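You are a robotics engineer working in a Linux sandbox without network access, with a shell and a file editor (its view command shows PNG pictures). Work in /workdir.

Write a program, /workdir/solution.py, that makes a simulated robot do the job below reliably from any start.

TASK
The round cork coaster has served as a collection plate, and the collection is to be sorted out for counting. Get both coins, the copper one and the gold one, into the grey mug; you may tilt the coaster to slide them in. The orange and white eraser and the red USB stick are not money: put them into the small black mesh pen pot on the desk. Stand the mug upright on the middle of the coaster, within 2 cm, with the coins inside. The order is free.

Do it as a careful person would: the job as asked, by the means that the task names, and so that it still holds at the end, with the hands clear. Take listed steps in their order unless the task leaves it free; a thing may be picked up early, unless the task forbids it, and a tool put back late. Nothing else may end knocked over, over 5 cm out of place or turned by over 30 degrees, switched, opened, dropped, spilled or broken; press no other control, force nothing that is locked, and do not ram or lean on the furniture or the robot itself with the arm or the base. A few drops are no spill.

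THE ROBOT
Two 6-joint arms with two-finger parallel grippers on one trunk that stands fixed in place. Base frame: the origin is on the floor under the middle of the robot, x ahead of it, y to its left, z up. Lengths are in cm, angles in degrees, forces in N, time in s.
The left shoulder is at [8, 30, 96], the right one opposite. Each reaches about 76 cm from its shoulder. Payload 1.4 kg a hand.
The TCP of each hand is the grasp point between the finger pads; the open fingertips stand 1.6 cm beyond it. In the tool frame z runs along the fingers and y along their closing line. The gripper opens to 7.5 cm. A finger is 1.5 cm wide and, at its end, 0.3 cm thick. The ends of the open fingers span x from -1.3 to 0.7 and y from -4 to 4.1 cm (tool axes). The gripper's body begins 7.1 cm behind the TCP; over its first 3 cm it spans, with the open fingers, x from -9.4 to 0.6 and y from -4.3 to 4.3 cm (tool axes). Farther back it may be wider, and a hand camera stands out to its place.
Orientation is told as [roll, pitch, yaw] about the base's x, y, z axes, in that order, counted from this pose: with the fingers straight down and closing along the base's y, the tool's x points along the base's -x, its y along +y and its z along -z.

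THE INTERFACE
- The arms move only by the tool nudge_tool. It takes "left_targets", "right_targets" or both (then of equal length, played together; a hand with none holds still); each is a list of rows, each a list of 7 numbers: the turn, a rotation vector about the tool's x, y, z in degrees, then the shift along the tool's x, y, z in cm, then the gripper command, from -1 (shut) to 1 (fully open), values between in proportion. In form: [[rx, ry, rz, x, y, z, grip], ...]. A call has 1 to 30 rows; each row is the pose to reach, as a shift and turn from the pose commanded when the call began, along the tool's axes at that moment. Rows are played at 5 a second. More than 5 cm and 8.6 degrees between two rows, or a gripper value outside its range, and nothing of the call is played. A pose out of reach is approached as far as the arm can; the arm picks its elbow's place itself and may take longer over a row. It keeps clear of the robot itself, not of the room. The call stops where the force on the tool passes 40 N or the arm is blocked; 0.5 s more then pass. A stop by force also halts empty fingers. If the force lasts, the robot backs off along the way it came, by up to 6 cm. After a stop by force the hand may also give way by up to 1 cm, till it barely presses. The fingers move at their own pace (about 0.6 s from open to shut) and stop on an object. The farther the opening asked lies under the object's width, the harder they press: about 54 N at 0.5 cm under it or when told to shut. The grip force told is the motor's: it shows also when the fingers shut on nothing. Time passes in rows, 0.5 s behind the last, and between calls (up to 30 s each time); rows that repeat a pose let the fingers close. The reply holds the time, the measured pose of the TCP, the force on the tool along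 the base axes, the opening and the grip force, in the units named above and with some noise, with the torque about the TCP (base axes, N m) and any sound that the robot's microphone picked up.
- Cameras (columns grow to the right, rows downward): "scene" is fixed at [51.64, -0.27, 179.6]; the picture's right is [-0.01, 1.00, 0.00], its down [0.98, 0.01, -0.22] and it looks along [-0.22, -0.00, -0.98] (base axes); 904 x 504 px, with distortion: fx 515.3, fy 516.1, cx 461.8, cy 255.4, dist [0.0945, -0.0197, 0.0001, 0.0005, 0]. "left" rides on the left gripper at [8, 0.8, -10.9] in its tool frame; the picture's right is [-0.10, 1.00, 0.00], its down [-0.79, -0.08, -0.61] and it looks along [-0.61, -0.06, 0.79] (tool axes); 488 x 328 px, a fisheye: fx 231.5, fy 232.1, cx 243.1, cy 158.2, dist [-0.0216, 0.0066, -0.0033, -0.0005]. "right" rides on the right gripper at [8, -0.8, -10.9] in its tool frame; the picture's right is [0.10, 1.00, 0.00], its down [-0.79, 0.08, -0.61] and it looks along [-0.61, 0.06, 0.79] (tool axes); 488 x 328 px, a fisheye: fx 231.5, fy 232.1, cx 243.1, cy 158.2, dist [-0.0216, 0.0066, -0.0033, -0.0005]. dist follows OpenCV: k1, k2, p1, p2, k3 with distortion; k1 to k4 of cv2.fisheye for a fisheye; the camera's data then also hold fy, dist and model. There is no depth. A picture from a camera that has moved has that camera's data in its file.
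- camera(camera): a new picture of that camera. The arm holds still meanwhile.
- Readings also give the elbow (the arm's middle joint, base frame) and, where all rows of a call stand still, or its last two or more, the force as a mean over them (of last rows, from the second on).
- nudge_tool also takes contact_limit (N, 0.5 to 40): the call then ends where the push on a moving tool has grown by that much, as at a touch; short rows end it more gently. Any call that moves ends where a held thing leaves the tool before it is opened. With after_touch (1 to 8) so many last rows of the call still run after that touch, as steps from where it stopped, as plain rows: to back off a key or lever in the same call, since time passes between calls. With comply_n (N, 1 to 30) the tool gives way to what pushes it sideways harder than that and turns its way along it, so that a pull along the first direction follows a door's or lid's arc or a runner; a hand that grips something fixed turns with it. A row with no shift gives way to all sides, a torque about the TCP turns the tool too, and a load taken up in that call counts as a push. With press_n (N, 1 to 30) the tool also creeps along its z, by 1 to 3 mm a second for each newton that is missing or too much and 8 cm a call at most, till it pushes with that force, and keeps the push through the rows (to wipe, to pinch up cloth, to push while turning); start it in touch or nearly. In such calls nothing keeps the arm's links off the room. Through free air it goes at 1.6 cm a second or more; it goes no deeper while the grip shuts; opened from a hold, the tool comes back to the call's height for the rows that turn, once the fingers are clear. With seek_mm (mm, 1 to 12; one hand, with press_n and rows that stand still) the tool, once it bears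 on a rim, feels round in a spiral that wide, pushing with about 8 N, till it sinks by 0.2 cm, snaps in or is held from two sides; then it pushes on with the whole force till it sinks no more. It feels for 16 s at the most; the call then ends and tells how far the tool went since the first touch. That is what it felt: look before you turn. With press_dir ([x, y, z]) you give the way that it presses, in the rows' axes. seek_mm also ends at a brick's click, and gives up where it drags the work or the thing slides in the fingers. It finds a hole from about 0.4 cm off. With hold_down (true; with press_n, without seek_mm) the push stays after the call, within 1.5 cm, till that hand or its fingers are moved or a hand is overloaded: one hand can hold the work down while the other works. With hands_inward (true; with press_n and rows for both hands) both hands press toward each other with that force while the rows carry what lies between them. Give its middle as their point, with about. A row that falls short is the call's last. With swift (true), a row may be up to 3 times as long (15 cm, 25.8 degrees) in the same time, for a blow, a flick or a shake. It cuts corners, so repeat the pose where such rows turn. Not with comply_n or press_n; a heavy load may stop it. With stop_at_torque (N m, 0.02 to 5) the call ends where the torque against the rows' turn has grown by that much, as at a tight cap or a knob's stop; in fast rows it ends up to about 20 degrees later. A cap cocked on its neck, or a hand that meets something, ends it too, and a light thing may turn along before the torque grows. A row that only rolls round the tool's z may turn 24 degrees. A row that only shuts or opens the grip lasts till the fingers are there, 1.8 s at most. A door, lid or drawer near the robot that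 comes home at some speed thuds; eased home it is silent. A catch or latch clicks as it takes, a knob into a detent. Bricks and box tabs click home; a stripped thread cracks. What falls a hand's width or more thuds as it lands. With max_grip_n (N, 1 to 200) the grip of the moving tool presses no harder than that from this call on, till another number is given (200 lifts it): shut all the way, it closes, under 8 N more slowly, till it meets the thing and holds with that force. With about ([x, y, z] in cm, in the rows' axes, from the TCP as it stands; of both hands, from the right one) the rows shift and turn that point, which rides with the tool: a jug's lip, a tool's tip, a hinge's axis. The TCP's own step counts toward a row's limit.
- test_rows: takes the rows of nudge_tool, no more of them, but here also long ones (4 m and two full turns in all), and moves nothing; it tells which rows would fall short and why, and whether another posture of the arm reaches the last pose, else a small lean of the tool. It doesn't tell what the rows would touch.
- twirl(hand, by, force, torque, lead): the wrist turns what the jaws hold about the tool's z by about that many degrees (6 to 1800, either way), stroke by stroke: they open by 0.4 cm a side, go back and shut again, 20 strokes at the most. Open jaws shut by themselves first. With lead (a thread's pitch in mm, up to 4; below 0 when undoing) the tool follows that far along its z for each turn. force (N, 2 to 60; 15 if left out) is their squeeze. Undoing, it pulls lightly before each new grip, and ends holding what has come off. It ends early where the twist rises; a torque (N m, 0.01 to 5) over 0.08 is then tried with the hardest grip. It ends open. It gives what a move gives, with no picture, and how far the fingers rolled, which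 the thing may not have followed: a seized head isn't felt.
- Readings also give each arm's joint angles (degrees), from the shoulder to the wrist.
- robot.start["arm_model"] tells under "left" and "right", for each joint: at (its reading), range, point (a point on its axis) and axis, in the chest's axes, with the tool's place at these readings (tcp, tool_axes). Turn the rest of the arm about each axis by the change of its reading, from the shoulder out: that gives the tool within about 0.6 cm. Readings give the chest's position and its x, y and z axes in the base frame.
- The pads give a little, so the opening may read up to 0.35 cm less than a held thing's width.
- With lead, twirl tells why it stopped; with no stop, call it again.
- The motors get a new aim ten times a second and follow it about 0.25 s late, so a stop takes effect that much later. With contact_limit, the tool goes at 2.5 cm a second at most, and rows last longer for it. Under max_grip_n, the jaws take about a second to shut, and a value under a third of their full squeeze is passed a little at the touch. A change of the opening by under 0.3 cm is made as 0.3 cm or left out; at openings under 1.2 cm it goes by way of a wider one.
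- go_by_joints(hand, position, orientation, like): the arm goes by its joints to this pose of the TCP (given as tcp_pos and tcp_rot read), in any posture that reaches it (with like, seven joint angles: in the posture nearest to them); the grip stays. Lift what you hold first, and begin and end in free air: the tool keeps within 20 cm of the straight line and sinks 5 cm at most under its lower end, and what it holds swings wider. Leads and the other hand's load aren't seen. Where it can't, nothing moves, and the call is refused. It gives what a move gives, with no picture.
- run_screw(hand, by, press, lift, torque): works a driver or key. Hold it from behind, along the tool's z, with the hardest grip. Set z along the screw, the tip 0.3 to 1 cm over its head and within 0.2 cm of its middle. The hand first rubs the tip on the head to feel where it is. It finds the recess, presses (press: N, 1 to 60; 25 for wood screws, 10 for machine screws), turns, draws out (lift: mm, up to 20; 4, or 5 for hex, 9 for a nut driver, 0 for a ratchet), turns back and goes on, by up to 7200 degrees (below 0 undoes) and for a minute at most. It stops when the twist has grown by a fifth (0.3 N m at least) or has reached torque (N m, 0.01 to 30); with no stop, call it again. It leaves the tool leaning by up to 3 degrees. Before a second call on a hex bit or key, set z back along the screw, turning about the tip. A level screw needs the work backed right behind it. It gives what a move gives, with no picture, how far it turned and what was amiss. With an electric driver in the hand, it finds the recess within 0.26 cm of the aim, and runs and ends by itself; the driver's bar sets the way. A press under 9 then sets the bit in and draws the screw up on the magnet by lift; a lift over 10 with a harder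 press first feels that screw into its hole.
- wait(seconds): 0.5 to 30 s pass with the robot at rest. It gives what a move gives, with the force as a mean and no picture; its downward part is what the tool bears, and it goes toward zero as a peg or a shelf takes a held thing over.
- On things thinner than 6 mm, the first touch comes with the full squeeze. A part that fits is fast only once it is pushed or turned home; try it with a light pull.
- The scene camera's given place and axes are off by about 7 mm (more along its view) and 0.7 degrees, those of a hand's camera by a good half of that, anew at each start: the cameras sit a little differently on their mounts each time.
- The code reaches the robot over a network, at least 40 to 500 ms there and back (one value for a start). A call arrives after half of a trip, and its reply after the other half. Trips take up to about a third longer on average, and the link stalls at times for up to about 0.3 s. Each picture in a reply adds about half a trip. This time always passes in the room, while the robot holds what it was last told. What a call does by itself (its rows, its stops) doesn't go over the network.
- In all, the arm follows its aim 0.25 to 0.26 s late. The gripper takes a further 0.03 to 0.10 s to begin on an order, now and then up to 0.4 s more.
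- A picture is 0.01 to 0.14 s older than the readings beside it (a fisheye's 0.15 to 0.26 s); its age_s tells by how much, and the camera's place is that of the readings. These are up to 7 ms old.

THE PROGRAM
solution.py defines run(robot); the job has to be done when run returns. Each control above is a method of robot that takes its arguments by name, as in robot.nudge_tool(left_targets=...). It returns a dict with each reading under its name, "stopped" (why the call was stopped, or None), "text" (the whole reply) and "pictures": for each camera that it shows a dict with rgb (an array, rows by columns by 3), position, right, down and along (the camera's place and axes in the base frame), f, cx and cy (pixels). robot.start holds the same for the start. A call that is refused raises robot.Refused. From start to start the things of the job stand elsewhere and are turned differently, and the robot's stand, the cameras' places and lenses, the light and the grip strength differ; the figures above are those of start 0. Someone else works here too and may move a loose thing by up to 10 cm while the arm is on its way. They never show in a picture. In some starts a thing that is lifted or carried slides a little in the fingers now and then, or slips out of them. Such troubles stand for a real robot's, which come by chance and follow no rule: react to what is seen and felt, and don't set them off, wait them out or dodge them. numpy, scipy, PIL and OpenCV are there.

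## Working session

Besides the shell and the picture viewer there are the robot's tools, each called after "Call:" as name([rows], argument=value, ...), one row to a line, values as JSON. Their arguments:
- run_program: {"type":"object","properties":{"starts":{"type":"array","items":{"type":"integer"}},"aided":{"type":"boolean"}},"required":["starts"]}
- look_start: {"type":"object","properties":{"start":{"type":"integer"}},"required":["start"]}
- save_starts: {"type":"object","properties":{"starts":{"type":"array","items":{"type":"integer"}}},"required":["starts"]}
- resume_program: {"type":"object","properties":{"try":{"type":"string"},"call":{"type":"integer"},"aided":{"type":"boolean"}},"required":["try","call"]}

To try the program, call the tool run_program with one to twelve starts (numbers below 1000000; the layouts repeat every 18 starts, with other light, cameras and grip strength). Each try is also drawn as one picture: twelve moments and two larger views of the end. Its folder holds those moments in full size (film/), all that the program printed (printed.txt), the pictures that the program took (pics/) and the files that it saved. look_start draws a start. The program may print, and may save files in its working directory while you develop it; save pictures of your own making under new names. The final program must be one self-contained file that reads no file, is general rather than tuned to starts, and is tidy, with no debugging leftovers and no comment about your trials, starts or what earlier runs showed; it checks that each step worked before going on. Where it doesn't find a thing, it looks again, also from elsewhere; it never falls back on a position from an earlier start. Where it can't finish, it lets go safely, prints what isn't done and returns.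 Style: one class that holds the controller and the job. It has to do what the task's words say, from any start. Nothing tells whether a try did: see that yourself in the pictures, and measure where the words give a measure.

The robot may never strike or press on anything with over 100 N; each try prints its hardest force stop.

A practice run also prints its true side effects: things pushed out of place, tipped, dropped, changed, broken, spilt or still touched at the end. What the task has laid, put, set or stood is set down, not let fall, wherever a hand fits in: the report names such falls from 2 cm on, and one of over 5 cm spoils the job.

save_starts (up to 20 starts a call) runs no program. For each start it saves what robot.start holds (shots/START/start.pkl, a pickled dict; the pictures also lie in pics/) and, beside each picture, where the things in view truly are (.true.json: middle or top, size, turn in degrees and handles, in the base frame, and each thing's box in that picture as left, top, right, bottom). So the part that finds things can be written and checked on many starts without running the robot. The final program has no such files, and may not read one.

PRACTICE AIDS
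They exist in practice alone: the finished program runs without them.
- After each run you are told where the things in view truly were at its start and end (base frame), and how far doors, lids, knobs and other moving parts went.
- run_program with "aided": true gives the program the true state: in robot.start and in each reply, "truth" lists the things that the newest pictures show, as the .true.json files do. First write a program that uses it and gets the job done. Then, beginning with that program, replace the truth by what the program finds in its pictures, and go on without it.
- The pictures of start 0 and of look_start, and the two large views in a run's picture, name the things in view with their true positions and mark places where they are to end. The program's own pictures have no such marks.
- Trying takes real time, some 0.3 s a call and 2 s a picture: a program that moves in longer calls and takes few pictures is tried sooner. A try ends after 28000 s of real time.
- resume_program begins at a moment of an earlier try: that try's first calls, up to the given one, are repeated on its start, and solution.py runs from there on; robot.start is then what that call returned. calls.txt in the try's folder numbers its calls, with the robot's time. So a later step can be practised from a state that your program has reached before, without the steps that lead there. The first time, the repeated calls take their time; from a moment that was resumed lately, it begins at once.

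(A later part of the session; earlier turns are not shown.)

```bash
cd /workdir; cat -n src/b_vision.py
```

```text
     1	
     2	# ------------------------------------------------------------------ pictures
     3	
     4	def project(view, points):
     5	    """Pixels at which the view shows the points."""
     6	    x, y, z = np.moveaxis((points - view["position"]) @ view["axes"], -1, 0)
     7	    k = view["dist"]
     8	    if view["model"] == "fisheye":
     9	        radius = np.hypot(x, y) + 1e-9
    10	        angle = np.arctan2(radius, z)
    11	        scale = angle * np.polyval([k[3], k[2], k[1], k[0], 1], angle ** 2) / radius
    12	        u, v = x * scale, y * scale
    13	    else:
    14	        x, y = x / np.maximum(z, 1), y / np.maximum(z, 1)
    15	        square = np.minimum(x * x + y * y, 2.0)
    16	        scale = np.polyval([k[4], k[1], k[0], 1], square)
    17	        u = x * scale + 2 * k[2] * x * y + k[3] * (square + 2 * x * x)
    18	        v = y * scale + 2 * k[3] * x * y + k[2] * (square + 2 * y * y)
    19	    return np.stack([view["cx"] + view["f"] * u, view["cy"] + view["fy"] * v], -1)
    20	
    21	
    22	def sample(image, pixels):
    23	    pixels = np.asarray(pixels, np.float32)
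    24	    return cv2.remap(image, pixels[..., 0], pixels[..., 1], cv2.INTER_LINEAR)
    25	
    26	
    27	def blurred(image, sigma):
    28	    return cv2.GaussianBlur(image, (0, 0), sigma)
    29	
    30	
    31	def balanced(rgb):
    32	    """The picture without its colour cast: the desk and the robot, its least warm parts, become grey."""
    33	    rgb = rgb.astype(np.float32)
    34	    patches = cv2.blur(rgb, (5, 5))[::4, ::4].reshape(-1, 3)
    35	    patches = patches[(patches.min(1) > 12) & (patches.max(1) < 200)]
    36	    if len(patches) < 100:
    37	        return rgb
    38	    warmth = patches[:, 0] / patches[:, 2]
    39	    low, high = np.percentile(warmth, [10, 40])
    40	    grey = patches[(warmth >= low) & (warmth <= high)].mean(0)
    41	    return rgb * (grey.mean() / grey)
    42	
    43	
    44	def corrected(view, error):
    45	    """The view tilted about its pivot by error[0] and error[1], and raised by error[2]."""
    46	    tilt = turn([error[0], error[1], 0])
    47	    position = view["pivot"] + tilt @ (view["position"] - view["pivot"]) + error[2] * UP
    48	    return dict(view, position=position, axes=tilt @ view["axes"])
    49	
    50	
    51	def posed(view, position, tool):
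    52	    """A hand's view, given in tool axes, for the hand at a pose."""
    53	    return dict(view, position=position + tool @ view["position"], axes=tool @ view["axes"], pivot=position)
    54	
    55	
    56	def plan_view(view, centre, reach, height, step):
    57	    """A level square as seen from straight above: its picture, where it is visible, its points."""
    58	    ticks = np.arange(-reach, reach + step / 2, step)
    59	    points = np.stack(np.meshgrid(centre[0] + ticks, centre[1] + ticks, [height], indexing="ij"), -1)[:, :, 0]
    60	    pixels = project(view, points)
    61	    sight = view["position"] - points
    62	    usable = (sight[..., 2] > 0.22 * np.linalg.norm(sight, axis=-1)) & (points[..., 0] > PLATE_FRONT - 6)
    63	    usable &= np.linalg.norm(points[..., None, :2] - SHOULDERS, axis=-1).min(-1) < ARM_REACH
    64	    return sample(view["rgb"], pixels), (sample(view["clear"], pixels) > 0.99) & usable, points
    65	
    66	
    67	def corkiness(rgb):
    68	    return np.log(np.maximum(rgb[..., 0] - 0.7 * rgb[..., 2], 0) + 15)
    69	
    70	
    71	def whiteness(rgb):
    72	    return np.log(rgb.min(-1) + 15)
    73	
    74	
    75	def brightness(rgb):
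    76	    return np.log(rgb.mean(-1) + 15)
    77	
    78	
    79	def log_colours(rgb):
    80	    return np.log(rgb + 15)
    81	
    82	
    83	def saturation(rgb):
    84	    return 1 - (rgb.min(-1) + 8) / (rgb.max(-1) + 8)
    85	
    86	
    87	def slopes(image, sigma):
    88	    """Gradients along the first and the second axis, each with a channel axis."""
    89	    return [np.atleast_3d(g) for g in np.gradient(blurred(image, sigma), axis=(0, 1))]
    90	
    91	
    92	def edge_directions(image, sigma, faint):
    93	    """The direction of edges and lines of either polarity, as doubled angles."""
    94	    a, b = slopes(image, sigma)
    95	    energy = (a * a + b * b + faint ** 2).sum(-1)
    96	    return (a * a - b * b).sum(-1) / energy, (2 * a * b).sum(-1) / energy
    97	
    98	
    99	def ring_score(image, seen, radius, width, faint, falling):
   100	    """For each pixel, how well a circle round it follows edges (if falling: edges that are darker outside)."""
   101	    size = int(radius + 3 * width)
   102	    a, b = np.mgrid[-size:size + 1, -size:size + 1]
   103	    ring = np.exp(-0.5 * ((np.hypot(a, b) - radius) / width) ** 2)
   104	    ring /= ring.sum()
   105	    angle = np.arctan2(b, a)
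   106	    if falling:
   107	        a, b = (g[..., 0] for g in slopes(image, 1.0))
   108	        fields = [-g / np.sqrt(a * a + b * b + faint ** 2) for g in (a, b)]
   109	    else:
   110	        fields, angle = edge_directions(image, 0.8, faint), 2 * angle
   111	    seen = cv2.erode(seen.astype(np.float32), np.ones((3, 3)))
   112	
   113	    def summed(field, kernel):
   114	        return cv2.filter2D(field * seen, -1, kernel.astype(np.float32), borderType=cv2.BORDER_CONSTANT)
   115	
   116	    total = summed(fields[0], ring * np.cos(angle)) + summed(fields[1], ring * np.sin(angle))
   117	    return total / np.maximum(summed(np.ones_like(seen), ring), 0.55)
   118	
   119	
   120	def disc_mean(values, seen, radius):
   121	    disc = cv2.getStructuringElement(cv2.MORPH_ELLIPSE, (2 * int(radius) + 1,) * 2).astype(np.float32)
   122	    seen = seen.astype(np.float32)
   123	    return cv2.filter2D(values * seen, -1, disc) / np.maximum(cv2.filter2D(seen, -1, disc), 1)
   124	
   125	
   126	def find_edges(image, clear, pixels, normals, reach, falling):
   127	    """The strongest edge near each pixel along its normal, and whether it can be trusted."""
   128	    offsets = np.arange(-reach - 1, reach + 1.01, 0.25)
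   129	    lines = pixels[:, None] + offsets[:, None] * normals[:, None]
   130	    sideways = normals[:, None, ::-1] * [1, -1]
   131	    values = sum(np.atleast_3d(sample(image, lines + k * sideways)) for k in (-1, 0, 1)) / 3
   132	    fall = values[:, :-8] - values[:, 8:]
   133	    strength = fall[..., 0] if falling else np.sqrt((fall ** 2).mean(-1))
   134	    best = strength.argmax(1)
   135	    good = (sample(clear, lines).min(1) > 0.99) & (strength.max(1) > 0.05)
   136	    good &= (best > 0) & (best < strength.shape[1] - 1)
   137	    return pixels + offsets[4:-4][best, None] * normals, good
   138	
   139	
   140	def image_normals(view, points, tangents):
   141	    """Pixels of points on an outline and its normals there; they point outward on a circle seen from above."""
   142	    pixels = project(view, points)
   143	    along = project(view, points + 0.05 * tangents) - pixels
   144	    return pixels, along[:, ::-1] * [-1, 1] / np.linalg.norm(along, axis=1)[:, None]
   145	
   146	
   147	def fit_circles(view, image, state, circles, falling, reaches):
   148	    """Fits level circles (radius, height) round one centre to the picture's edges.
   149	
   150	    The state is that centre and the error of the view. Gives the middle of the first circle,
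   151	    the error and the share of the outline that lies on edges.
   152	    """
   153	    angles = np.arange(0, 360, 4)
   154	    shape = np.vstack([radius * unit(angles) + height * UP for radius, height in circles])
   155	    tangents = np.tile(unit(angles + 90), (len(circles), 1))
   156	    image, doubt, misfit = blurred(image, 0.7), np.array(view["doubt"])[[0, 0, 1]], np.zeros(0)
   157	    for reach in reaches:
   158	        pixels, normals = image_normals(corrected(view, state[2:]), shape + at_height(state, 0), tangents)
   159	        edges, good = find_edges(image, view["clear"], pixels, normals, reach, falling)
   160	        if good.sum() < 12:
   161	            continue
   162	
   163	        def residuals(s):
   164	            off = project(corrected(view, s[2:]), shape[good] + at_height(s, 0)) - edges[good]
   165	            return (off * normals[good]).sum(1)
   166	
   167	        soft = max(0.5, reach / 5)
   168	        for _ in range(3):
   169	            weights = 0.4 / np.hypot(1, residuals(state) / soft)
   170	            state = least_squares(lambda s: np.r_[weights * residuals(s), s[2:] / doubt], state, max_nfev=4).x
   171	        misfit = residuals(state)
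   172	    return at_height(state, circles[0][1]), state[2:], float((np.abs(misfit) < 1.0).sum() / len(shape))
   173	
   174	
   175	def round_thing_scores(view, name, centre, reach, floor):
   176	    """How much each place looks like the coaster, the mug or the pen pot, and those places."""
   177	    step = 0.2
   178	
   179	    def ring(feature, radius, height, width, faint, falling):
   180	        rgb, seen, points = plan_view(view, centre, reach + 5, height, step)
   181	        score = ring_score(feature(rgb), seen, radius / step, width / step, faint, falling)
   182	        return score, rgb, seen, points
   183	
   184	    if name == "coaster":
   185	        score, rgb, seen, points = ring(corkiness, COASTER_RADIUS, DESK + COASTER_THICK, 0.2, 0.06, True)
   186	        cork = disc_mean(saturation(rgb), seen, COASTER_RADIUS / step)
   187	        return score * np.clip(cork / 0.12, 0, 1), points
   188	    if name == "mug":
   189	        outer, _, _, points = ring(whiteness, MUG_RADIUS, floor + MUG_HEIGHT, 0.15, 0.045, True)
   190	        if view["model"] != "fisheye":
   191	            return outer, points
   192	        inner = ring(whiteness, MUG_RADIUS - MUG_WALL - 0.05, floor + MUG_HEIGHT, 0.15, 0.045, True)[0]
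   193	        return 0.7 * (outer - inner), points  # from near by, the rim shows as a bright line
   194	    rim, rgb, seen, points = ring(brightness, POT_RADIUS - 0.15, DESK + POT_HEIGHT, 0.18, 0.015, False)
   195	    foot = ring(brightness, POT_RADIUS - 0.2, DESK + 0.3, 0.22, 0.015, False)[0]
   196	    pale = disc_mean(brightness(rgb), seen, POT_RADIUS / step) - cv2.blur(brightness(rgb), (90, 90))
   197	    score = (rim + foot + 2 * np.minimum(rim, foot)) / 4 * np.clip((0.25 - pale) / 0.2, 0, 1)
   198	    if view["model"] == "fisheye":  # a leaning hand may see the rim alone
   199	        score = np.maximum(score, 0.5 * rim * (np.linalg.norm((points - centre)[..., :2], axis=-1) < 2.5))
   200	    return score, points
   201	
   202	
   203	def find_round_thing(view, name, centre, reach, floor=DESK):
   204	    """The middle of the top of the coaster, the mug or the pen pot and the view's error, or None."""
   205	    tilt, lift = view["doubt"]
   206	    across = unit(heading(at_height(centre, 0) - view["position"]) + 90)[:2]
   207	    tilts = (0, -tilt, tilt) if tilt > 2 else (0,)
   208	    lifts = (0, -lift, lift) if lift else (0,)
   209	    best = 0, centre, None
   210	    for error in (np.r_[a * across, b] for a in tilts for b in lifts):
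   211	        score, points = round_thing_scores(corrected(view, error), name, centre, reach, floor)
   212	        peak = np.unravel_index(score.argmax(), score.shape)
   213	        if score[peak] > best[0]:
   214	            best = score[peak], points[peak], error
   215	    score, place, guess = best
   216	    DEBUG.append((name, round(float(score), 2)))
   217	    in_place, moved, anywhere = LEAST_SCORES[name]
   218	    if score < (anywhere if reach > NEAR else moved if apart(place, centre) > 3 else in_place - 0.08 * (lift > 0)):
   219	        return None
   220	    if not lift:
   221	        return place, guess
   222	    feature, circles = {
   223	        "coaster": (corkiness, [(COASTER_RADIUS, DESK + COASTER_THICK)]),
   224	        "mug": (whiteness, [(MUG_RADIUS, floor + MUG_HEIGHT - 0.15)]),
   225	        "pen pot": (brightness, [(POT_RADIUS - 0.15, DESK + POT_HEIGHT), (POT_RADIUS - 0.2, DESK + 0.3)])}[name]
   226	    reaches = (4, 3) if name == "pen pot" else (7, 5, 3, 2)
   227	    place, error, share = fit_circles(view, feature(view["rgb"]), np.r_[place[:2], guess], circles,
   228	                                      name != "pen pot", reaches)
   229	    DEBUG.append(('share', round(share, 2), error.round(1).tolist()))
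   230	    return (place, error) if share > (0.35 if name == "mug" else 0.2) else None
   231	
   232	
   233	def find_bar(view, name, centre, reach):
   234	    """The middle of the eraser or the USB stick and the heading of its pale end, or None."""
   235	    bar, step = BARS[name], 0.08 if view["model"] == "fisheye" else 0.14
   236	    rgb, seen, points = plan_view(view, centre, reach + 4, DESK + bar["height"], step)
   237	    colour = colour_of(blurred(rgb, 1.0), name) * seen
   238	    fringe = cv2.dilate((~seen).astype(np.uint8), np.ones((5, 5))) > 0
   239	    best = 1.5 if view["model"] == "fisheye" and reach <= NEAR else 1.0, None
   240	    for level in (14, 30, 60, 100):
   241	        seeds = cv2.morphologyEx((colour > level).astype(np.uint8), cv2.MORPH_CLOSE, np.ones((5, 5)))
   242	        _, labels, stats, _ = cv2.connectedComponentsWithStats(seeds)
   243	        area = stats[:, cv2.CC_STAT_AREA] * step ** 2
   244	        for label in np.flatnonzero((area > 4) & (area < 30)):
   245	            blob = labels == label
   246	            strength = np.percentile(colour[blob], 75)
   247	            if strength < max(22, 1.3 * level):
   248	                continue
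   249	            blob &= colour > 0.45 * strength
   250	            doubt, pose = match_bar(view, bar, points[blob], step)
   251	            doubt += 0.3 * (apart(pose[0], centre) > 3 and (blob & fringe).any())  # it may be part of something else
   252	            DEBUG.append((round(float(doubt), 2), pose[0][:2].round(1).tolist())); DEBUG.sort(key=lambda d: str(d[0]))
   253	            if doubt < best[0]:
   254	                best = doubt, pose
   255	    return best[1]
   256	
   257	
   258	def colour_of(rgb, name):
   259	    """How strongly each pixel has the colour of the eraser's sleeve or of the USB stick's body."""
   260	    hue = wrapped(cv2.cvtColor(rgb / 255, cv2.COLOR_RGB2HSV)[..., 0])
   261	    low, high = BARS[name]["hue"]
   262	    return np.ptp(rgb, axis=-1) * ((hue > low) & (hue < high))
   263	
   264	
   265	def match_bar(view, bar, points, step):
   266	    """Fits a bar's coloured part to a blob. Gives a doubt (under 1 for a match), the bar's middle and heading."""
   267	    sight = points.mean(0) - view["position"]
   268	    ways, yaws = unit(np.arange(0, 360, 7.5)), np.arange(0.0, 180, 1.0)
   269	    extent = (points @ ways.T).max(0) + step / 2
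   270	    centre = 2 * extent @ ways / len(ways)
   271	    fits = []
   272	    for width, height, unlikely in ((bar["width"], bar["height"], 0), (bar["height"], bar["width"], 0.3)):
   273	        smears = np.tile(sight * [1, 1, 0] / -sight[2] * height, (len(yaws), 1))
   274	        if bar["sleeve"]:  # its colour runs down the sides, but not down the ends
   275	            smears *= np.clip(np.abs((smears * unit(yaws + 90)).sum(1, keepdims=True)) / 0.7, 0, 1)
   276	        model = (bar["coloured"] * np.abs(unit(yaws) @ ways.T) + width * np.abs(unit(yaws + 90) @ ways.T)
   277	                 + np.abs(smears @ ways.T)) / 2
   278	        misfit = extent - ways @ centre - model
   279	        best = misfit.std(1).argmin()
   280	        doubt = np.hypot(misfit[best].std() / 0.25, misfit[best].mean() / 0.5) + unlikely
   281	        top = at_height(centre, points[0, 2]) + smears[best] / 2 + sight / sight[2] * (height - bar["height"])
   282	        fits.append((doubt, top, yaws[best]))
   283	    doubt, top, yaw = min(fits, key=lambda fit: fit[0])
   284	
   285	    def whiteness_at(way):
   286	        spots = [top + (bar["length"] / 2 + a) * unit(way) + b * unit(way + 90) - 0.2 * UP
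   287	                 for a in (-0.2, 0.2) for b in (-0.3, 0.3)]
   288	        return whiteness(sample(view["rgb"], project(view, np.array([spots])))).mean()
   289	
   290	    ends = [whiteness_at(yaw + flip) for flip in (0, 180)]
   291	    yaw += 180 * np.argmax(ends)
   292	    doubt += 0.4 * max(0.0, 1 - abs(ends[0] - ends[1]) / 0.3)
   293	    middle = at_height(top, DESK + bar["height"] / 2) + (bar["length"] - bar["coloured"]) / 2 * unit(yaw)
   294	    return doubt, (middle, yaw)
   295	
   296	
   297	def coin_scores(view, centre, reach, coaster=None):
   298	    """How much each place on the desk, or on the coaster if given, looks like a coin, and those places."""
   299	    step = 0.07 if view["model"] == "fisheye" else 0.15
   300	    floor = DESK if coaster is None else coaster[2]
   301	    rgb, seen, points = plan_view(view, centre, reach + 2, floor + COIN_THICK / 2, step)
   302	    if coaster is not None:
   303	        seen &= np.linalg.norm(points - coaster, axis=-1) < COASTER_RADIUS - 0.35
   304	    colours = log_colours(rgb)
   305	    outline = ring_score(colours, seen, COIN_RADIUS / step, 0.09 / step + 0.2, 0.025, False)
   306	    inner, outer = (np.dstack([disc_mean(colours[..., k], seen, share * COIN_RADIUS / step) for k in range(3)])
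   307	                    for share in (0.9, 1.5))
   308	    contrast = 0.6 * np.abs((inner - outer).mean(-1)) + np.ptp(inner - outer, axis=-1)
   309	    return outline * np.clip(contrast / 0.09, 0.3, 1), points
   310	
   311	
   312	def peaks(score, points, least, spacing):
   313	    """The places of the highest scores, best first and at least spacing apart."""
   314	    score, found = score.copy(), []
   315	    while score.max() > least:
   316	        found.append(points[np.unravel_index(score.argmax(), score.shape)])
   317	        DEBUG.append(('peak', round(float(score.max()), 2), found[-1][:2].round(1).tolist()))
   318	        score[np.linalg.norm(points - found[-1], axis=-1) < spacing] = 0
   319	    return found
   320	
   321	
   322	def handle_scores(view, rim):
   323	    """For every tenth degree round the mug, how much a handle seems to stand out there."""
   324	    ways = unit(np.arange(0, 360, 10))[:, None, None]
   325	    across = np.cross(UP, ways)
   326	    arc = np.array([[4.7, -1.5], [5.3, -1.4], [5.9, -1.5], [6.5, -1.8], [7.0, -2.4]])[None, :, None]
   327	    points = rim + arc[..., :1] * ways + arc[..., 1:] * UP + np.array([-1.1, 0, 1.1])[:, None] * across
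   328	    pixels = project(view, points).reshape(36, -1, 2)
   329	    values = sample(blurred(whiteness(view["rgb"]), 0.8), pixels).reshape(36, -1, 3)
   330	    clear = sample(view["clear"], pixels).reshape(36, -1, 3).min(-1)
   331	    return (np.clip(values[..., 1] - values[..., ::2].max(-1), -0.1, 0.4) * clear).mean(1)
   332	
   333	
   334	def mount_shift(view, opening):
   335	    """How far a hand's camera sits from its told place, from the outline of the fingers. All in tool axes."""
   336	    lines = [on_fingers(line, opening).reshape(2, -1, 3)[side] for line in (FINGER_FRONT, FINGER_BACK) for side in (0, 1)]
   337	    points = np.vstack([along_line(line, 3) for line in lines])
   338	    tangents = np.vstack([np.repeat(np.diff(line, axis=0), 3, axis=0) for line in lines])
   339	    image = log_colours(view["rgb"])
   340	    ticks = np.arange(-1.2, 1.21, 0.15)
   341	    shifts = np.stack(np.meshgrid(ticks, ticks, ticks), -1).reshape(-1, 3)
   342	    pixels = project(view, points - shifts[:, None])
   343	    down, right = image_normals(view, points, tangents)[1].T[::-1]
   344	    first, second = (sample(blurred(field, 1.2), pixels) for field in edge_directions(image, 0.9, 0.02))
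   345	    score = (first * (down ** 2 - right ** 2) + second * 2 * down * right).mean(1) - 0.02 * (shifts ** 2).sum(1)
   346	    shift = shifts[score.argmax()]
   347	    for reach in (4, 2):
   348	        pixels, normals = image_normals(view, points - shift, tangents)
   349	        edges, good = find_edges(blurred(image, 0.9), np.ones_like(view["clear"]), pixels, normals, reach, False)
   350	        shift = least_squares(lambda s: np.r_[((project(view, points - s) - edges) * normals).sum(1)[good], s],
   351	                              shift, loss="cauchy", f_scale=0.7).x
   352	    return shift, score.max()
   353	
   354	
   355	def hide(view, points):
   356	    """Marks the outline of a convex body as blocked in the view."""
   357	    ahead = points[(points - view["position"]) @ view["axes"][:, 2] > 1]
   358	    if len(ahead) > 2:
   359	        cv2.fillConvexPoly(view["clear"], cv2.convexHull(project(view, ahead).astype(np.int32)), 0)
   360	
   361	
   362	def cylinder(top, radius, height):
   363	    ring = top + radius * unit(np.arange(0, 360, 15))
   364	    return np.vstack([ring, ring - height / 2 * UP, ring - height * UP])
   365	
   366	
   367	def box(xs, ys, zs):
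   368	    return np.stack(np.meshgrid(xs, ys, zs), -1).reshape(-1, 3).astype(float)
   369	
   370	DEBUG = []; DEBUG2 = []
```

```bash
cd /workdir; sed -n 1,400p src/d_job.py | cat -n
```

```text
     1	
     2	class Sorter:
     3	    """Drives the arms and does the job.
     4	
     5	    Places are kept in the scene camera's frame. Each hand has a shift and a tilt that lead
     6	    from its readings to that frame. A step that goes wrong raises RuntimeError and is tried again;
     7	    a thing that shows in no view at all raises LookupError.
     8	    """
     9	
    10	    def __init__(self, robot):
    11	        self.robot, self.reading = robot, robot.start
    12	        self.arms = {hand: arm_of(robot.start, hand) for hand in HANDS}
    13	        self.home = {hand: self.read_pose(hand) for hand in HANDS}
    14	        self.opening = dict.fromkeys(HANDS, FULL_OPEN)
    15	        self.shift = {hand: np.zeros(3) for hand in HANDS}
    16	        self.shifts_seen = {hand: [] for hand in HANDS}
    17	        self.tilt = {hand: np.eye(3) for hand in HANDS}
    18	        self.mounts = {hand: [] for hand in HANDS}
    19	        self.levelled = set()
    20	        self.places, self.yaws = {}, {}
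    21	        self.coins, self.no_coins = [], []
    22	        self.coins_in_mug = self.mug_placings = 0
    23	        self.mug_miss = {hand: np.zeros(3) for hand in HANDS}
    24	        self.coaster_is_clear, self.coaster_drift = False, np.zeros(3)
    25	        self.held = self.first_view = self.last_tool = self.last_placer = None
    26	        self.taken, self.failed_tools = set(), []
    27	
    28	    # -------------------------------------------------------------- moving
    29	
    30	    def read_pose(self, hand):
    31	        roll, pitch, yaw = self.reading[f"{hand}_tcp_rot"]
    32	        return np.array(self.reading[f"{hand}_tcp_pos"], float), tool_axes(yaw, -pitch, roll)
    33	
    34	    def pose(self, hand):
    35	        position, tool = self.read_pose(hand)
    36	        return position + self.shift[hand], self.tilt[hand] @ tool
    37	
    38	    def solve(self, hand, positions, tools):
    39	        return inverse(self.arms[hand], positions - self.shift[hand], self.tilt[hand].T @ tools)
    40	
    41	    def send(self, hand, rows, **options):
    42	        """Plays rows of a turn and a shift. False if they were cut short."""
    43	        grip = 2 * self.opening[hand] / FULL_OPEN - 1
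    44	        targets = [[float(value) for value in (*row, grip)] for row in rows]
    45	        try:
    46	            self.reading = self.robot.nudge_tool(**{f"{hand}_targets": targets}, **options)
    47	        except self.robot.Refused as refusal:
    48	            raise RuntimeError(f"a move was refused: {refusal}") from refusal
    49	        stopped = self.reading["stopped"]
    50	        if self.held and self.held["hand"] == hand and (stopped or not self.grip_is_firm()):
    51	            self.mind_slip(hand)
    52	        if stopped and "left the tool" not in stopped:
    53	            raise RuntimeError(f"the {hand} hand was {stopped}")
    54	        return not stopped
    55	
    56	    def grip_is_firm(self):
    57	        hand, width = self.held["hand"], self.held["width"]
    58	        return self.reading[f"{hand}_gripper_force"] > 4 and abs(self.reading[f"{hand}_opening"] - width) < 0.06
    59	
    60	    def mind_slip(self, hand):
    61	        """Holds still till a slipping thing has come to rest, and tells whether the fingers still have it."""
    62	        self.reading = self.robot.wait(seconds=1.5)
    63	        name, width = self.held["name"], self.reading[f"{hand}_opening"]
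    64	        if width < 0.3 * self.held["width"] + 0.1:
    65	            self.held = None
    66	            raise RuntimeError(f"the {name} slipped out of the fingers")
    67	        self.held["width"] = width
    68	        if name == "mug" and not self.held["landing"]:
    69	            raise RuntimeError("the mug slid in the fingers")
    70	
    71	    def play(self, hand, path, pace=3.0):
    72	        """Plays a path of poses, in as many calls as it takes."""
    73	        for _ in range(4):
    74	            (position, tool), axes = self.pose(hand), self.read_pose(hand)[1]
    75	            poses = in_rows((position, tool), path, pace)
    76	            rows, path = [np.r_[turn_vector(tool.T @ t), axes.T @ (p - position)] for p, t in poses[:26]], poses[26:]
    77	            if not (rows and self.send(hand, rows) and path):
    78	                return
    79	
    80	    def move(self, hand, position, tool, within=0.3, pace=2.0):
    81	        """Goes straight to a pose, and makes up for what the soft joints leave of the way."""
    82	        for attempt in range(5):
    83	            now, now_tool = self.pose(hand)
    84	            aside, above, twist = apart(now, position), abs(now[2] - position[2]), angle_between(tool, now_tool)
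    85	            if aside < within and above < max(within, 0.6) and twist < 1 + 2 * within:
    86	                return
    87	            if attempt < 4:
    88	                self.play(hand, [(position, tool)], pace)
    89	        if aside > 1.3 or above > 2 or twist > 5:
    90	            raise RuntimeError(f"the {hand} hand stays {max(aside, above):.1f} cm and {twist:.0f} degrees off its aim")
    91	
    92	    def rise(self, hand, by):
    93	        position, tool = self.pose(hand)
    94	        self.move(hand, position + by * UP, tool, within=1.0, pace=1.2)
    95	
    96	    def column(self, hand, position, tool):
    97	        """Poses from this one straight up to the travel height, leaning outward where the arm needs it."""
    98	        if position[2] > TRAVEL_HEIGHT - 0.7:
    99	            return [(position, tool)]
   100	        heights = np.linspace(position[2], TRAVEL_HEIGHT, int((TRAVEL_HEIGHT - position[2]) / 2) + 2)[1:]
   101	        sideways = unit(heading(position - self.arms[hand]["points"][0]) - 90)
   102	        tools = turn(np.outer(np.arange(0, 46, 3), sideways)) @ tool
   103	        positions = np.array([at_height(position, z) for z in heights for _ in tools])
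   104	        reached = self.solve(hand, positions, np.tile(tools, (len(heights), 1, 1)))[1].reshape(len(heights), -1)
   105	        return [(position, tool)] + [(at_height(position, z), tools[row.argmax()]) for z, row in zip(heights, reached)]
   106	
   107	    def travel(self, hand, position, tool, within=0.3):
   108	        """Goes to a pose over the tops of the things on the desk."""
   109	        now, now_tool = self.pose(hand)
   110	        if apart(now, position) > 2.5 or angle_between(tool, now_tool) > 20:
   111	            for _ in range(3):
   112	                if self.pose(hand)[0][2] < TRAVEL_HEIGHT - 3:
   113	                    self.play(hand, self.column(hand, *self.pose(hand))[1:])
   114	            ascent, top = self.column(hand, *self.pose(hand)), self.column(hand, position, tool)[-1]
   115	            ends = self.solve(hand, *map(np.array, zip(ascent[-1], top)))[0]
   116	            steps = int(np.degrees(np.abs(ends[1] - ends[0]).max()) / 4.5) + 2
   117	            positions, tools = forward(self.arms[hand], np.linspace(*ends, steps)[1:-1])[:2]
   118	            across = [(at_height(p, max(p[2], TRAVEL_HEIGHT - 0.5)), self.tilt[hand] @ t)
   119	                      for p, t in zip(positions + self.shift[hand], tools)]
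   120	            self.play(hand, ascent[1:] + across + [top])
   121	            self.move(hand, *top, within=1.2)
   122	        if self.pose(hand)[0][2] > position[2] + 4:
   123	            self.lower(hand, position, tool, within=2.0)
   124	        self.move(hand, position, tool, within)
   125	
   126	    def lower(self, hand, position, tool, within=0.5):
   127	        """Goes down in short steps, and draws back as soon as something bears the hand."""
   128	        column = self.column(hand, position, tool)[::-1]
   129	        path = in_rows(column[0], column, 0.4)
   130	        for _ in range(16):
   131	            height = self.pose(hand)[0][2]
   132	            if height < position[2] + within:
   133	                return
   134	            self.play(hand, [next((pose for pose in path if pose[0][2] < height - 1.5), path[-1])], 1.0)
   135	            if self.reading[f"{hand}_wrist_force"][2] > 4.8:
   136	                break
   137	        self.rise(hand, 2.5)
   138	        raise RuntimeError(f"something is in the way under the {hand} hand")
   139	
   140	    def press_down(self, hand, rows, slide=np.zeros(3), force=4, **options):
   141	        """Bears down lightly for a number of rows, which may also slide along."""
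   142	        axes = self.read_pose(hand)[1]
   143	        steps = [np.r_[0, 0, 0, axes.T @ slide * (k + 1) / rows] for k in range(rows)]
   144	        self.send(hand, steps, press_n=force, press_dir=(-axes.T @ UP).tolist(), **options)
   145	
   146	    def touch_down(self, hand):
   147	        """Goes down gently till the hand sinks no more."""
   148	        for rows in (9, 4, 4, 4, 4):
   149	            height = self.pose(hand)[0][2]
   150	            self.press_down(hand, rows, force=4 if rows > 4 else 5)
   151	            if rows == 4 and height - self.pose(hand)[0][2] < 0.12:
   152	                return
   153	
   154	    def set_fingers(self, hand, opening, **options):
   155	        self.opening[hand] = min(opening, FULL_OPEN)
   156	        self.send(hand, [np.zeros(6)] * 2, **options)
   157	
   158	    def grasp(self, hand, name, widths, force, shape, pressing=False):
   159	        """Shuts the fingers and checks that they hold a thing of the right width. Its shape is in the base frame."""
   160	        before = self.opening[hand]
   161	        if pressing:
   162	            self.opening[hand] = 0.0
   163	            self.press_down(hand, rows=6, max_grip_n=force)
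   164	        self.set_fingers(hand, 0.0, max_grip_n=force)
   165	        width = self.reading[f"{hand}_opening"]
   166	        if not widths[0] < width < widths[1]:
   167	            self.set_fingers(hand, before)
   168	            raise RuntimeError(f"the fingers missed the {name}: they shut to {width:.1f} cm")
   169	        position, tool = self.pose(hand)
   170	        self.taken.add(name)
   171	        self.held = dict(hand=hand, name=name, width=width, pose=(position, tool), shape=(shape - position) @ tool,
   172	                         landing=False)
   173	
   174	    def holds(self, name):
   175	        return self.held is not None and self.held["name"] == name
   176	
   177	    def release(self, hand, gap):
   178	        width, self.held = self.held["width"], None
   179	        self.set_fingers(hand, width + gap)
   180	        if self.reading[f"{hand}_opening"] < min(width + gap / 2, FULL_OPEN - 0.2):
   181	            self.set_fingers(hand, width + gap)
   182	
   183	    def park(self, hand):
   184	        """Takes the hand home. Its shift goes back to the usual one, since a nudged thing may have misled it."""
   185	        if self.shifts_seen[hand]:
   186	            self.shift[hand][:2] = np.median(self.shifts_seen[hand], axis=0)
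   187	        position, tool = self.home[hand]
   188	        if np.linalg.norm(self.read_pose(hand)[0] - position) > 2.5:
   189	            self.travel(hand, position + self.shift[hand], self.tilt[hand] @ tool, within=1.0)
   190	
   191	    # -------------------------------------------------------------- planning
   192	
   193	    def room(self, hand, positions, tools, opening, target, load):
   194	        """For each pose, how much room the hand and its load have beyond a safety margin."""
   195	        shape, radii = hand_shape(hand, opening)
   196	        shape, radii = np.vstack([shape, load]), np.r_[radii, np.zeros(len(load))]
   197	        points = positions[:, None] + shape @ tools.swapaxes(1, 2)
   198	        read = (positions - self.shift[hand])[:, None] + shape @ (self.tilt[hand].T @ tools).swapaxes(1, 2)
   199	        plate = np.maximum(np.abs(read) - [PLATE_FRONT, PLATE_SIDE, PLATE_TOP], 0)
   200	        gaps = [np.linalg.norm(plate, axis=-1) - 0.4, np.where(radii > 0, points[..., 2] - DESK - 2.2, 99)]
   201	        other, other_tool = self.pose(HANDS[hand == "left"])
   202	        for *middle, radius in ((0, 0, -3, 6), (-4.4, 0, -11, 8), (8, 0, -11, 4)):
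   203	            gaps.append(np.linalg.norm(points - other - other_tool @ middle, axis=-1) - radius)
   204	        for name, radius, wall in (("mug", MUG_RADIUS, MUG_WALL), ("pen pot", POT_RADIUS, 0.3)):
   205	            if name in self.places and target != f"carried {name}":
   206	                margin = 0.5 if name == target == "mug" else 1.2
   207	                gaps.append(distance_to_tube(points, self.places[name], radius, wall) - margin)
   208	                if name == "mug" and name in self.yaws:
   209	                    gaps += [np.linalg.norm(points - point, axis=-1) - 1.0 - margin
   210	                             for point in handle_points(self.places[name], self.yaws[name])]
   211	        return (np.min(gaps, axis=0) - radii).min(1)
   212	
   213	    def pose_costs(self, hand, positions, tools, opening, target=None, load=np.zeros((0, 3))):
   214	        """How awkward each pose is: infinite if out of reach or in something's way."""
   215	        joints, reached = self.solve(hand, positions, tools)
   216	        low, high = self.arms[hand]["limits"].T
   217	        strain = np.clip(1 - np.degrees(np.minimum(joints - low, high - joints)) / 14, 0, 1)
   218	        room = self.room(hand, positions, tools, opening, target, load)
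   219	        stretch = np.linalg.norm((positions - self.arms[hand]["points"][0])[:, :2], axis=1) - 42
   220	        cost = (strain ** 2).sum(1) + np.clip(1 - room / 2, 0, 1) ** 2 + (np.maximum(stretch, 0) / 20) ** 2
   221	        return np.where(reached & (room > 0), cost, np.inf)
   222	
   223	    def best_of(self, hand, costs, tools, **plan):
   224	        """The cheapest option. It favours the hand's present heading and shuns grips that have failed."""
   225	        swing = np.abs(wrapped(heading(tools[:, :, 1]) - heading(self.pose(hand)[1][:, 1])))
   226	        costs = costs + 0.002 * swing + 0.2 * (swing > 12)
   227	        for tool in self.failed_tools:
   228	            costs = costs + 0.5 * (angle_between(tools, tool) < 20)
   229	        best = costs.argmin()
   230	        return dict({key: values[best] for key, values in plan.items()}, hand=hand, cost=costs[best], tool=tools[best])
   231	
   232	    def outward(self, hand, place):
   233	        return heading(place - self.arms[hand]["points"][0])
   234	
   235	    def plan_look(self, hand, place, height=TRAVEL_HEIGHT):
   236	        """A pose above a place, from which the hand's camera sees it."""
   237	        yaws, leans = choices(self.outward(hand, place) + np.arange(-60, 61, 20), np.arange(-20, 46, 5))
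   238	        tools, back = tool_axes(yaws, leans), np.tan(np.radians(leans)) * max(0.0, height - place[2] - 5)
   239	        positions = at_height(place, height) - back[:, None] * unit(yaws)
   240	        costs = np.maximum(leans / 40, -leans / 15) + self.pose_costs(hand, positions, tools, FULL_OPEN)
   241	        return self.best_of(hand, costs, tools, position=positions)
   242	
   243	    def plan_pinch(self, hand, coin):
   244	        """How to pinch a coin by its edge, with both fingertips on the surface that it lies on."""
   245	        floor, coaster = self.floor_under(coin), self.places["coaster"]
   246	        yaws, leans = choices(self.outward(hand, coin) + np.arange(-105, 106, 7.5), [0, 8, 16, 24, 32])
   247	        tools, aims = tool_axes(yaws, leans), np.c_[np.minimum(leans / 40, 0.4), 0 * leans, TIP + 0 * leans]
   248	        positions = resting_positions(coin, floor, tools, aims, COIN_OPENING)
   249	        costs = leans / 6 + sum(self.pose_costs(hand, positions + z * UP, tools, COIN_OPENING) for z in (0, 3))
   250	        for side in (-90, 90):
   251	            tips = coin + (COIN_OPENING / 2 + 0.15) * unit(yaws + side)
   252	            inside = COASTER_RADIUS - np.linalg.norm((tips - coaster)[:, :2], axis=1)
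   253	            costs += 2 * np.clip(1 - (inside if floor > DESK else -inside), 0, 2)
   254	            for other in self.coins:
   255	                if apart(other, coin) > 1:
   256	                    costs += 2 * np.clip(COIN_RADIUS + 1.3 - np.linalg.norm((tips - other)[:, :2], axis=1), 0, 2)
   257	        return self.best_of(hand, costs, tools, position=positions, aim=aims, opening=[COIN_OPENING] * len(yaws))
   258	
   259	    def plan_bar_grip(self, hand, name, pull=0):
   260	        """How to take the eraser or the USB stick: by its sides if the arm allows, else by its ends."""
   261	        bar, place = BARS[name], self.places[name] + pull
   262	        plans = []
   263	        for quarter, width, skews in ((0, bar["width"], [-14, -7, 0, 7, 14]), (90, bar["length"], [0])):
   264	            flips, skews, leans, rolls = choices([0, 180], skews, np.arange(4, 41, 4), [-12, -6, 0, 6, 12])
   265	            count, opening = len(flips), min(width + 2 * BAR_CLEARANCE, FULL_OPEN)
   266	            tools = tool_axes(self.yaws[name] + quarter + flips + skews, leans, rolls)
   267	            aims = np.tile([0, 0, 1.15], (count, 1))
   268	            positions = resting_positions(place, DESK, tools, aims, opening)
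   269	            costs = (skews / 16) ** 2 + (rolls * (width + 1.7) / 50) ** 2 + ((leans - 12) / 35) ** 2
   270	            costs += (quarter > 0) * (width / 4 + (leans / 40) ** 2)
   271	            costs += sum(self.pose_costs(hand, positions + z * UP, tools, opening) for z in (0, 3)) / 2
   272	            plans.append(self.best_of(hand, costs, tools, position=positions, aim=aims, lean=leans,
   273	                                      opening=[opening] * count, width=[width] * count))
   274	        return min(plans, key=lambda plan: plan["cost"])
   275	
   276	    def plan_drop(self, hand, name, load, opening):
   277	        """How to hold a load over the mug or the pen pot, with its lower end as deep inside as it safely goes."""
   278	        rim = self.places[name]
   279	        yaws, leans, depths, leads = choices(self.outward(hand, rim) + np.arange(-60, 61, 15), np.arange(5, 51, 5),
   280	                                             np.arange(-1.2, 3, 0.8), [-0.9, 0, 0.9] if name == "pen pot" else [0])
   281	        tools = tool_axes(yaws, leans)
   282	        positions = rim - tools @ load.mean(0) + leads[:, None] * unit(yaws)
   283	        positions[:, 2] = rim[2] - depths - (tools[:, 2] @ np.vstack([load, finger_shape(opening)]).T).min(1)
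   284	        costs = ((leans - 20) / 30) ** 2 - 0.3 * depths - 0.4 * np.minimum(depths, 0.4) + 0.2 * np.abs(leads)
   285	        costs += self.pose_costs(hand, positions, tools, opening, name, load)
   286	        return self.best_of(hand, costs, tools, position=positions, depth=depths)
   287	
   288	    def plan_mug_move(self, hand):
   289	        """How to take the mug by its wall and carry it upright to the coaster."""
   290	        rim, goal = self.places["mug"], self.mug_goal()
   291	        yaws, sides, leans, swings = choices(self.outward(hand, rim) + np.arange(-90, 91, 15), [-90, 90],
   292	                                             np.arange(0, 46, 7.5), [-50, -25, 0, 25, 50])
   293	        tools, spokes = tool_axes(yaws, leans), (MUG_RADIUS - MUG_WALL / 2) * unit(yaws + sides)
   294	        offsets = spokes - tools @ [0, 0, TIP] - RIM_GRIP_DEPTH * UP
   295	        costs = ((leans - 18) / 30) ** 2 + (swings / 70) ** 2
   296	        costs += 3 * np.clip(1 - np.abs(wrapped(yaws + sides - self.yaws["mug"])) / 80, 0, 1)
   297	        room = goal[0] - self.shift[hand][0] - PLATE_FRONT
   298	        costs += 3 * (room + 7.5 * unit(self.yaws["mug"] + swings)[:, 0] < 2) + (np.inf if room < MUG_RADIUS + 1 else 0)
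   299	        costs += self.pose_costs(hand, rim + offsets, tools, RIM_OPENING, "mug")
   300	        for share, lift in ((0, MUG_LIFT), (0.5, MUG_LIFT), (1, MUG_LIFT), (1, 0)):
   301	            swing, middle = turn(np.outer(share * swings, UP)), rim + share * (goal - rim) + lift * UP
   302	            positions = middle + (swing @ offsets[..., None])[..., 0]
   303	            costs += self.pose_costs(hand, positions, swing @ tools, RIM_OPENING, "carried mug") / 2
   304	        return self.best_of(hand, costs, tools, position=rim + offsets, swing=swings)
   305	
   306	    def plan_drag(self, hand, spots, spot_costs, pull):
   307	        """How to set the shut fingertips on one of the spots and draw them along."""
   308	        picks, yaws, leans, rolls = choices(range(len(spots)), self.outward(hand, spots[0]) + np.arange(-140, 141, 20),
   309	                                            np.arange(-30, 46, 15), [-24, 0, 24])
   310	        picks, tools = picks.astype(int), tool_axes(yaws, leans, rolls)
   311	        positions = spots[picks] - tools @ [0, 0, TIP]
   312	        costs = np.take(spot_costs, picks) + (leans / 40) ** 2 + (rolls / 30) ** 2
   313	        costs += sum(self.pose_costs(hand, positions + shift, tools, 0) for shift in (0, pull, 6 * UP))
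   314	        return dict(self.best_of(hand, costs, tools, position=positions), pull=pull)
   315	
   316	    def plan_bar_drag(self, hand, name):
   317	        """How to draw a bar away from the pen pot or toward the arm. Its cost includes that of the grip there."""
   318	        place, plans = self.places[name], []
   319	        shape, top = self.bar_shape(name, place, self.yaws[name]) - place, DESK + BARS[name]["height"]
   320	        for way in unit(np.arange(0, 360, 45)):
   321	            behind = at_height(place - ((shape @ way).max() + 1.2) * way, DESK)
   322	            plan = self.plan_drag(hand, np.array([behind, at_height(place, top)]), [0, 2], 5.5 * way)
   323	            if np.isfinite(plan["cost"]):
   324	                plan["cost"] = plan["cost"] / 2 + self.plan_bar_grip(hand, name, 5 * way)["cost"]
   325	            plans.append(plan)
   326	        return min(plans, key=lambda plan: plan["cost"])
   327	
   328	    def best_hand(self, cost, job):
   329	        costs = {hand: cost(hand) for hand in HANDS}
   330	        hand = min(costs, key=costs.get)
   331	        if np.isinf(costs[hand]):
   332	            raise RuntimeError(f"neither arm can {job}")
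   333	        return hand
   334	
   335	    def nearest_hand(self, name):
   336	        return self.best_hand(lambda hand: self.plan_look(hand, self.places[name])["cost"], f"reach the {name}")
   337	
   338	    # -------------------------------------------------------------- seeing
   339	
   340	    def view(self, camera):
   341	        """A new picture, with the camera's corrected place and a mask of what the robot itself hides."""
   342	        if camera in HANDS:
   343	            self.reading = self.robot.wait(seconds=0.5)
   344	        picture = self.robot.camera(camera=camera)["pictures"][camera]
   345	        view = dict(picture, rgb=balanced(picture["rgb"]), camera=camera, position=np.array(picture["position"]),
   346	                    axes=np.column_stack([picture[key] for key in ("right", "down", "along")]),
   347	                    clear=np.ones(picture["rgb"].shape[:2], np.float32))
   348	        return self.hand_view(camera, view) if camera in HANDS else self.scene_view(view)
   349	
   350	    def scene_view(self, view):
   351	        shift = (self.shift["left"] + self.shift["right"]) * [0.4, 0.4, 0]
   352	        hide(view, shift + box([-8, PLATE_FRONT], [-PLATE_SIDE, 0, PLATE_SIDE], [PLATE_BOTTOM, PLATE_TOP]))
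   353	        for hand, arm in self.arms.items():
   354	            joints = np.radians(np.array(self.reading[f"{hand}_joint angles"])[None, arm["used"]])
   355	            points = shift + forward(arm, joints)[2][0]
   356	            for link in zip(points[:-1], points[1:]):
   357	                hide(view, np.vstack([cylinder(end, 5.0, 0) for end in link]))
   358	            position, tool = self.read_pose(hand)
   359	            hide(view, shift + position + hand_shape(hand, self.reading[f"{hand}_opening"])[0] @ tool.T)
   360	        return dict(view, pivot=view["position"], doubt=(0, 0), clear=cv2.erode(view["clear"], np.ones((9, 9))))
   361	
   362	    def hand_view(self, hand, view):
   363	        position, tool = self.read_pose(hand)
   364	        opening = self.reading[f"{hand}_opening"]
   365	        view.update(position=tool.T @ (view["position"] - position), axes=tool.T @ view["axes"])
   366	        if opening > FULL_OPEN - 0.1 and len(self.mounts[hand]) < 3:
   367	            self.mounts[hand].append(mount_shift(view, opening))
   368	        if self.mounts[hand]:
   369	            view["position"] = view["position"] + max(self.mounts[hand], key=lambda found: found[1])[0]
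   370	        view["clear"][:] = 0
   371	        cv2.circle(view["clear"], (int(view["cx"]), int(view["cy"])), int(view["f"]), 1, -1)
   372	        for finger in np.split(finger_shape(opening), 2):
   373	            hide(view, finger)
   374	        hide(view, box([-9.4, 0.6], np.linspace(-6, 6, 7), [-7.1, -12]))
   375	        view["past load"] = view["clear"].copy()
   376	        if self.held and self.held["hand"] == hand:
   377	            hide(view, self.held["shape"])
   378	        view["clear"] = cv2.erode(view["clear"], np.ones((5, 5)))
   379	        view["doubt"] = (2, 0.6) if hand in self.levelled else (4, 1.2)
   380	        return dict(posed(view, *self.pose(hand)), unposed=view)
   381	
   382	    def floor_under(self, place):
   383	        on_coaster = "coaster" in self.places and apart(place, self.places["coaster"]) < COASTER_RADIUS - 0.4
   384	        return DESK + COASTER_THICK * on_coaster
   385	
   386	    def mug_is_on_coaster(self):
   387	        return "mug" in self.places and self.floor_under(self.places["mug"]) > DESK
   388	
   389	    def news(self, view, *places):
   390	        """A scene view that is blocked wherever it still looks as it did at first, except round the given places."""
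   391	        now, before = (blurred(log_colours(v["rgb"]), 1.5) for v in (view, self.first_view))
   392	        change = np.abs(now - before - np.median(now - before, axis=(0, 1))).max(-1)
   393	        changed = ((change > 0.12) | (self.first_view["clear"] == 0)).astype(np.float32)
   394	        for place in places:
   395	            cv2.circle(changed, project(view, place).astype(int).tolist(), 18, 1, -1)
   396	        return dict(view, clear=view["clear"] * cv2.dilate(changed, np.ones((21, 21))))
   397	
   398	    def without(self, view, *names):
   399	        """The view, blocked where it shows the mug or the coaster."""
   400	        view = dict(view, clear=view["clear"].copy())
```

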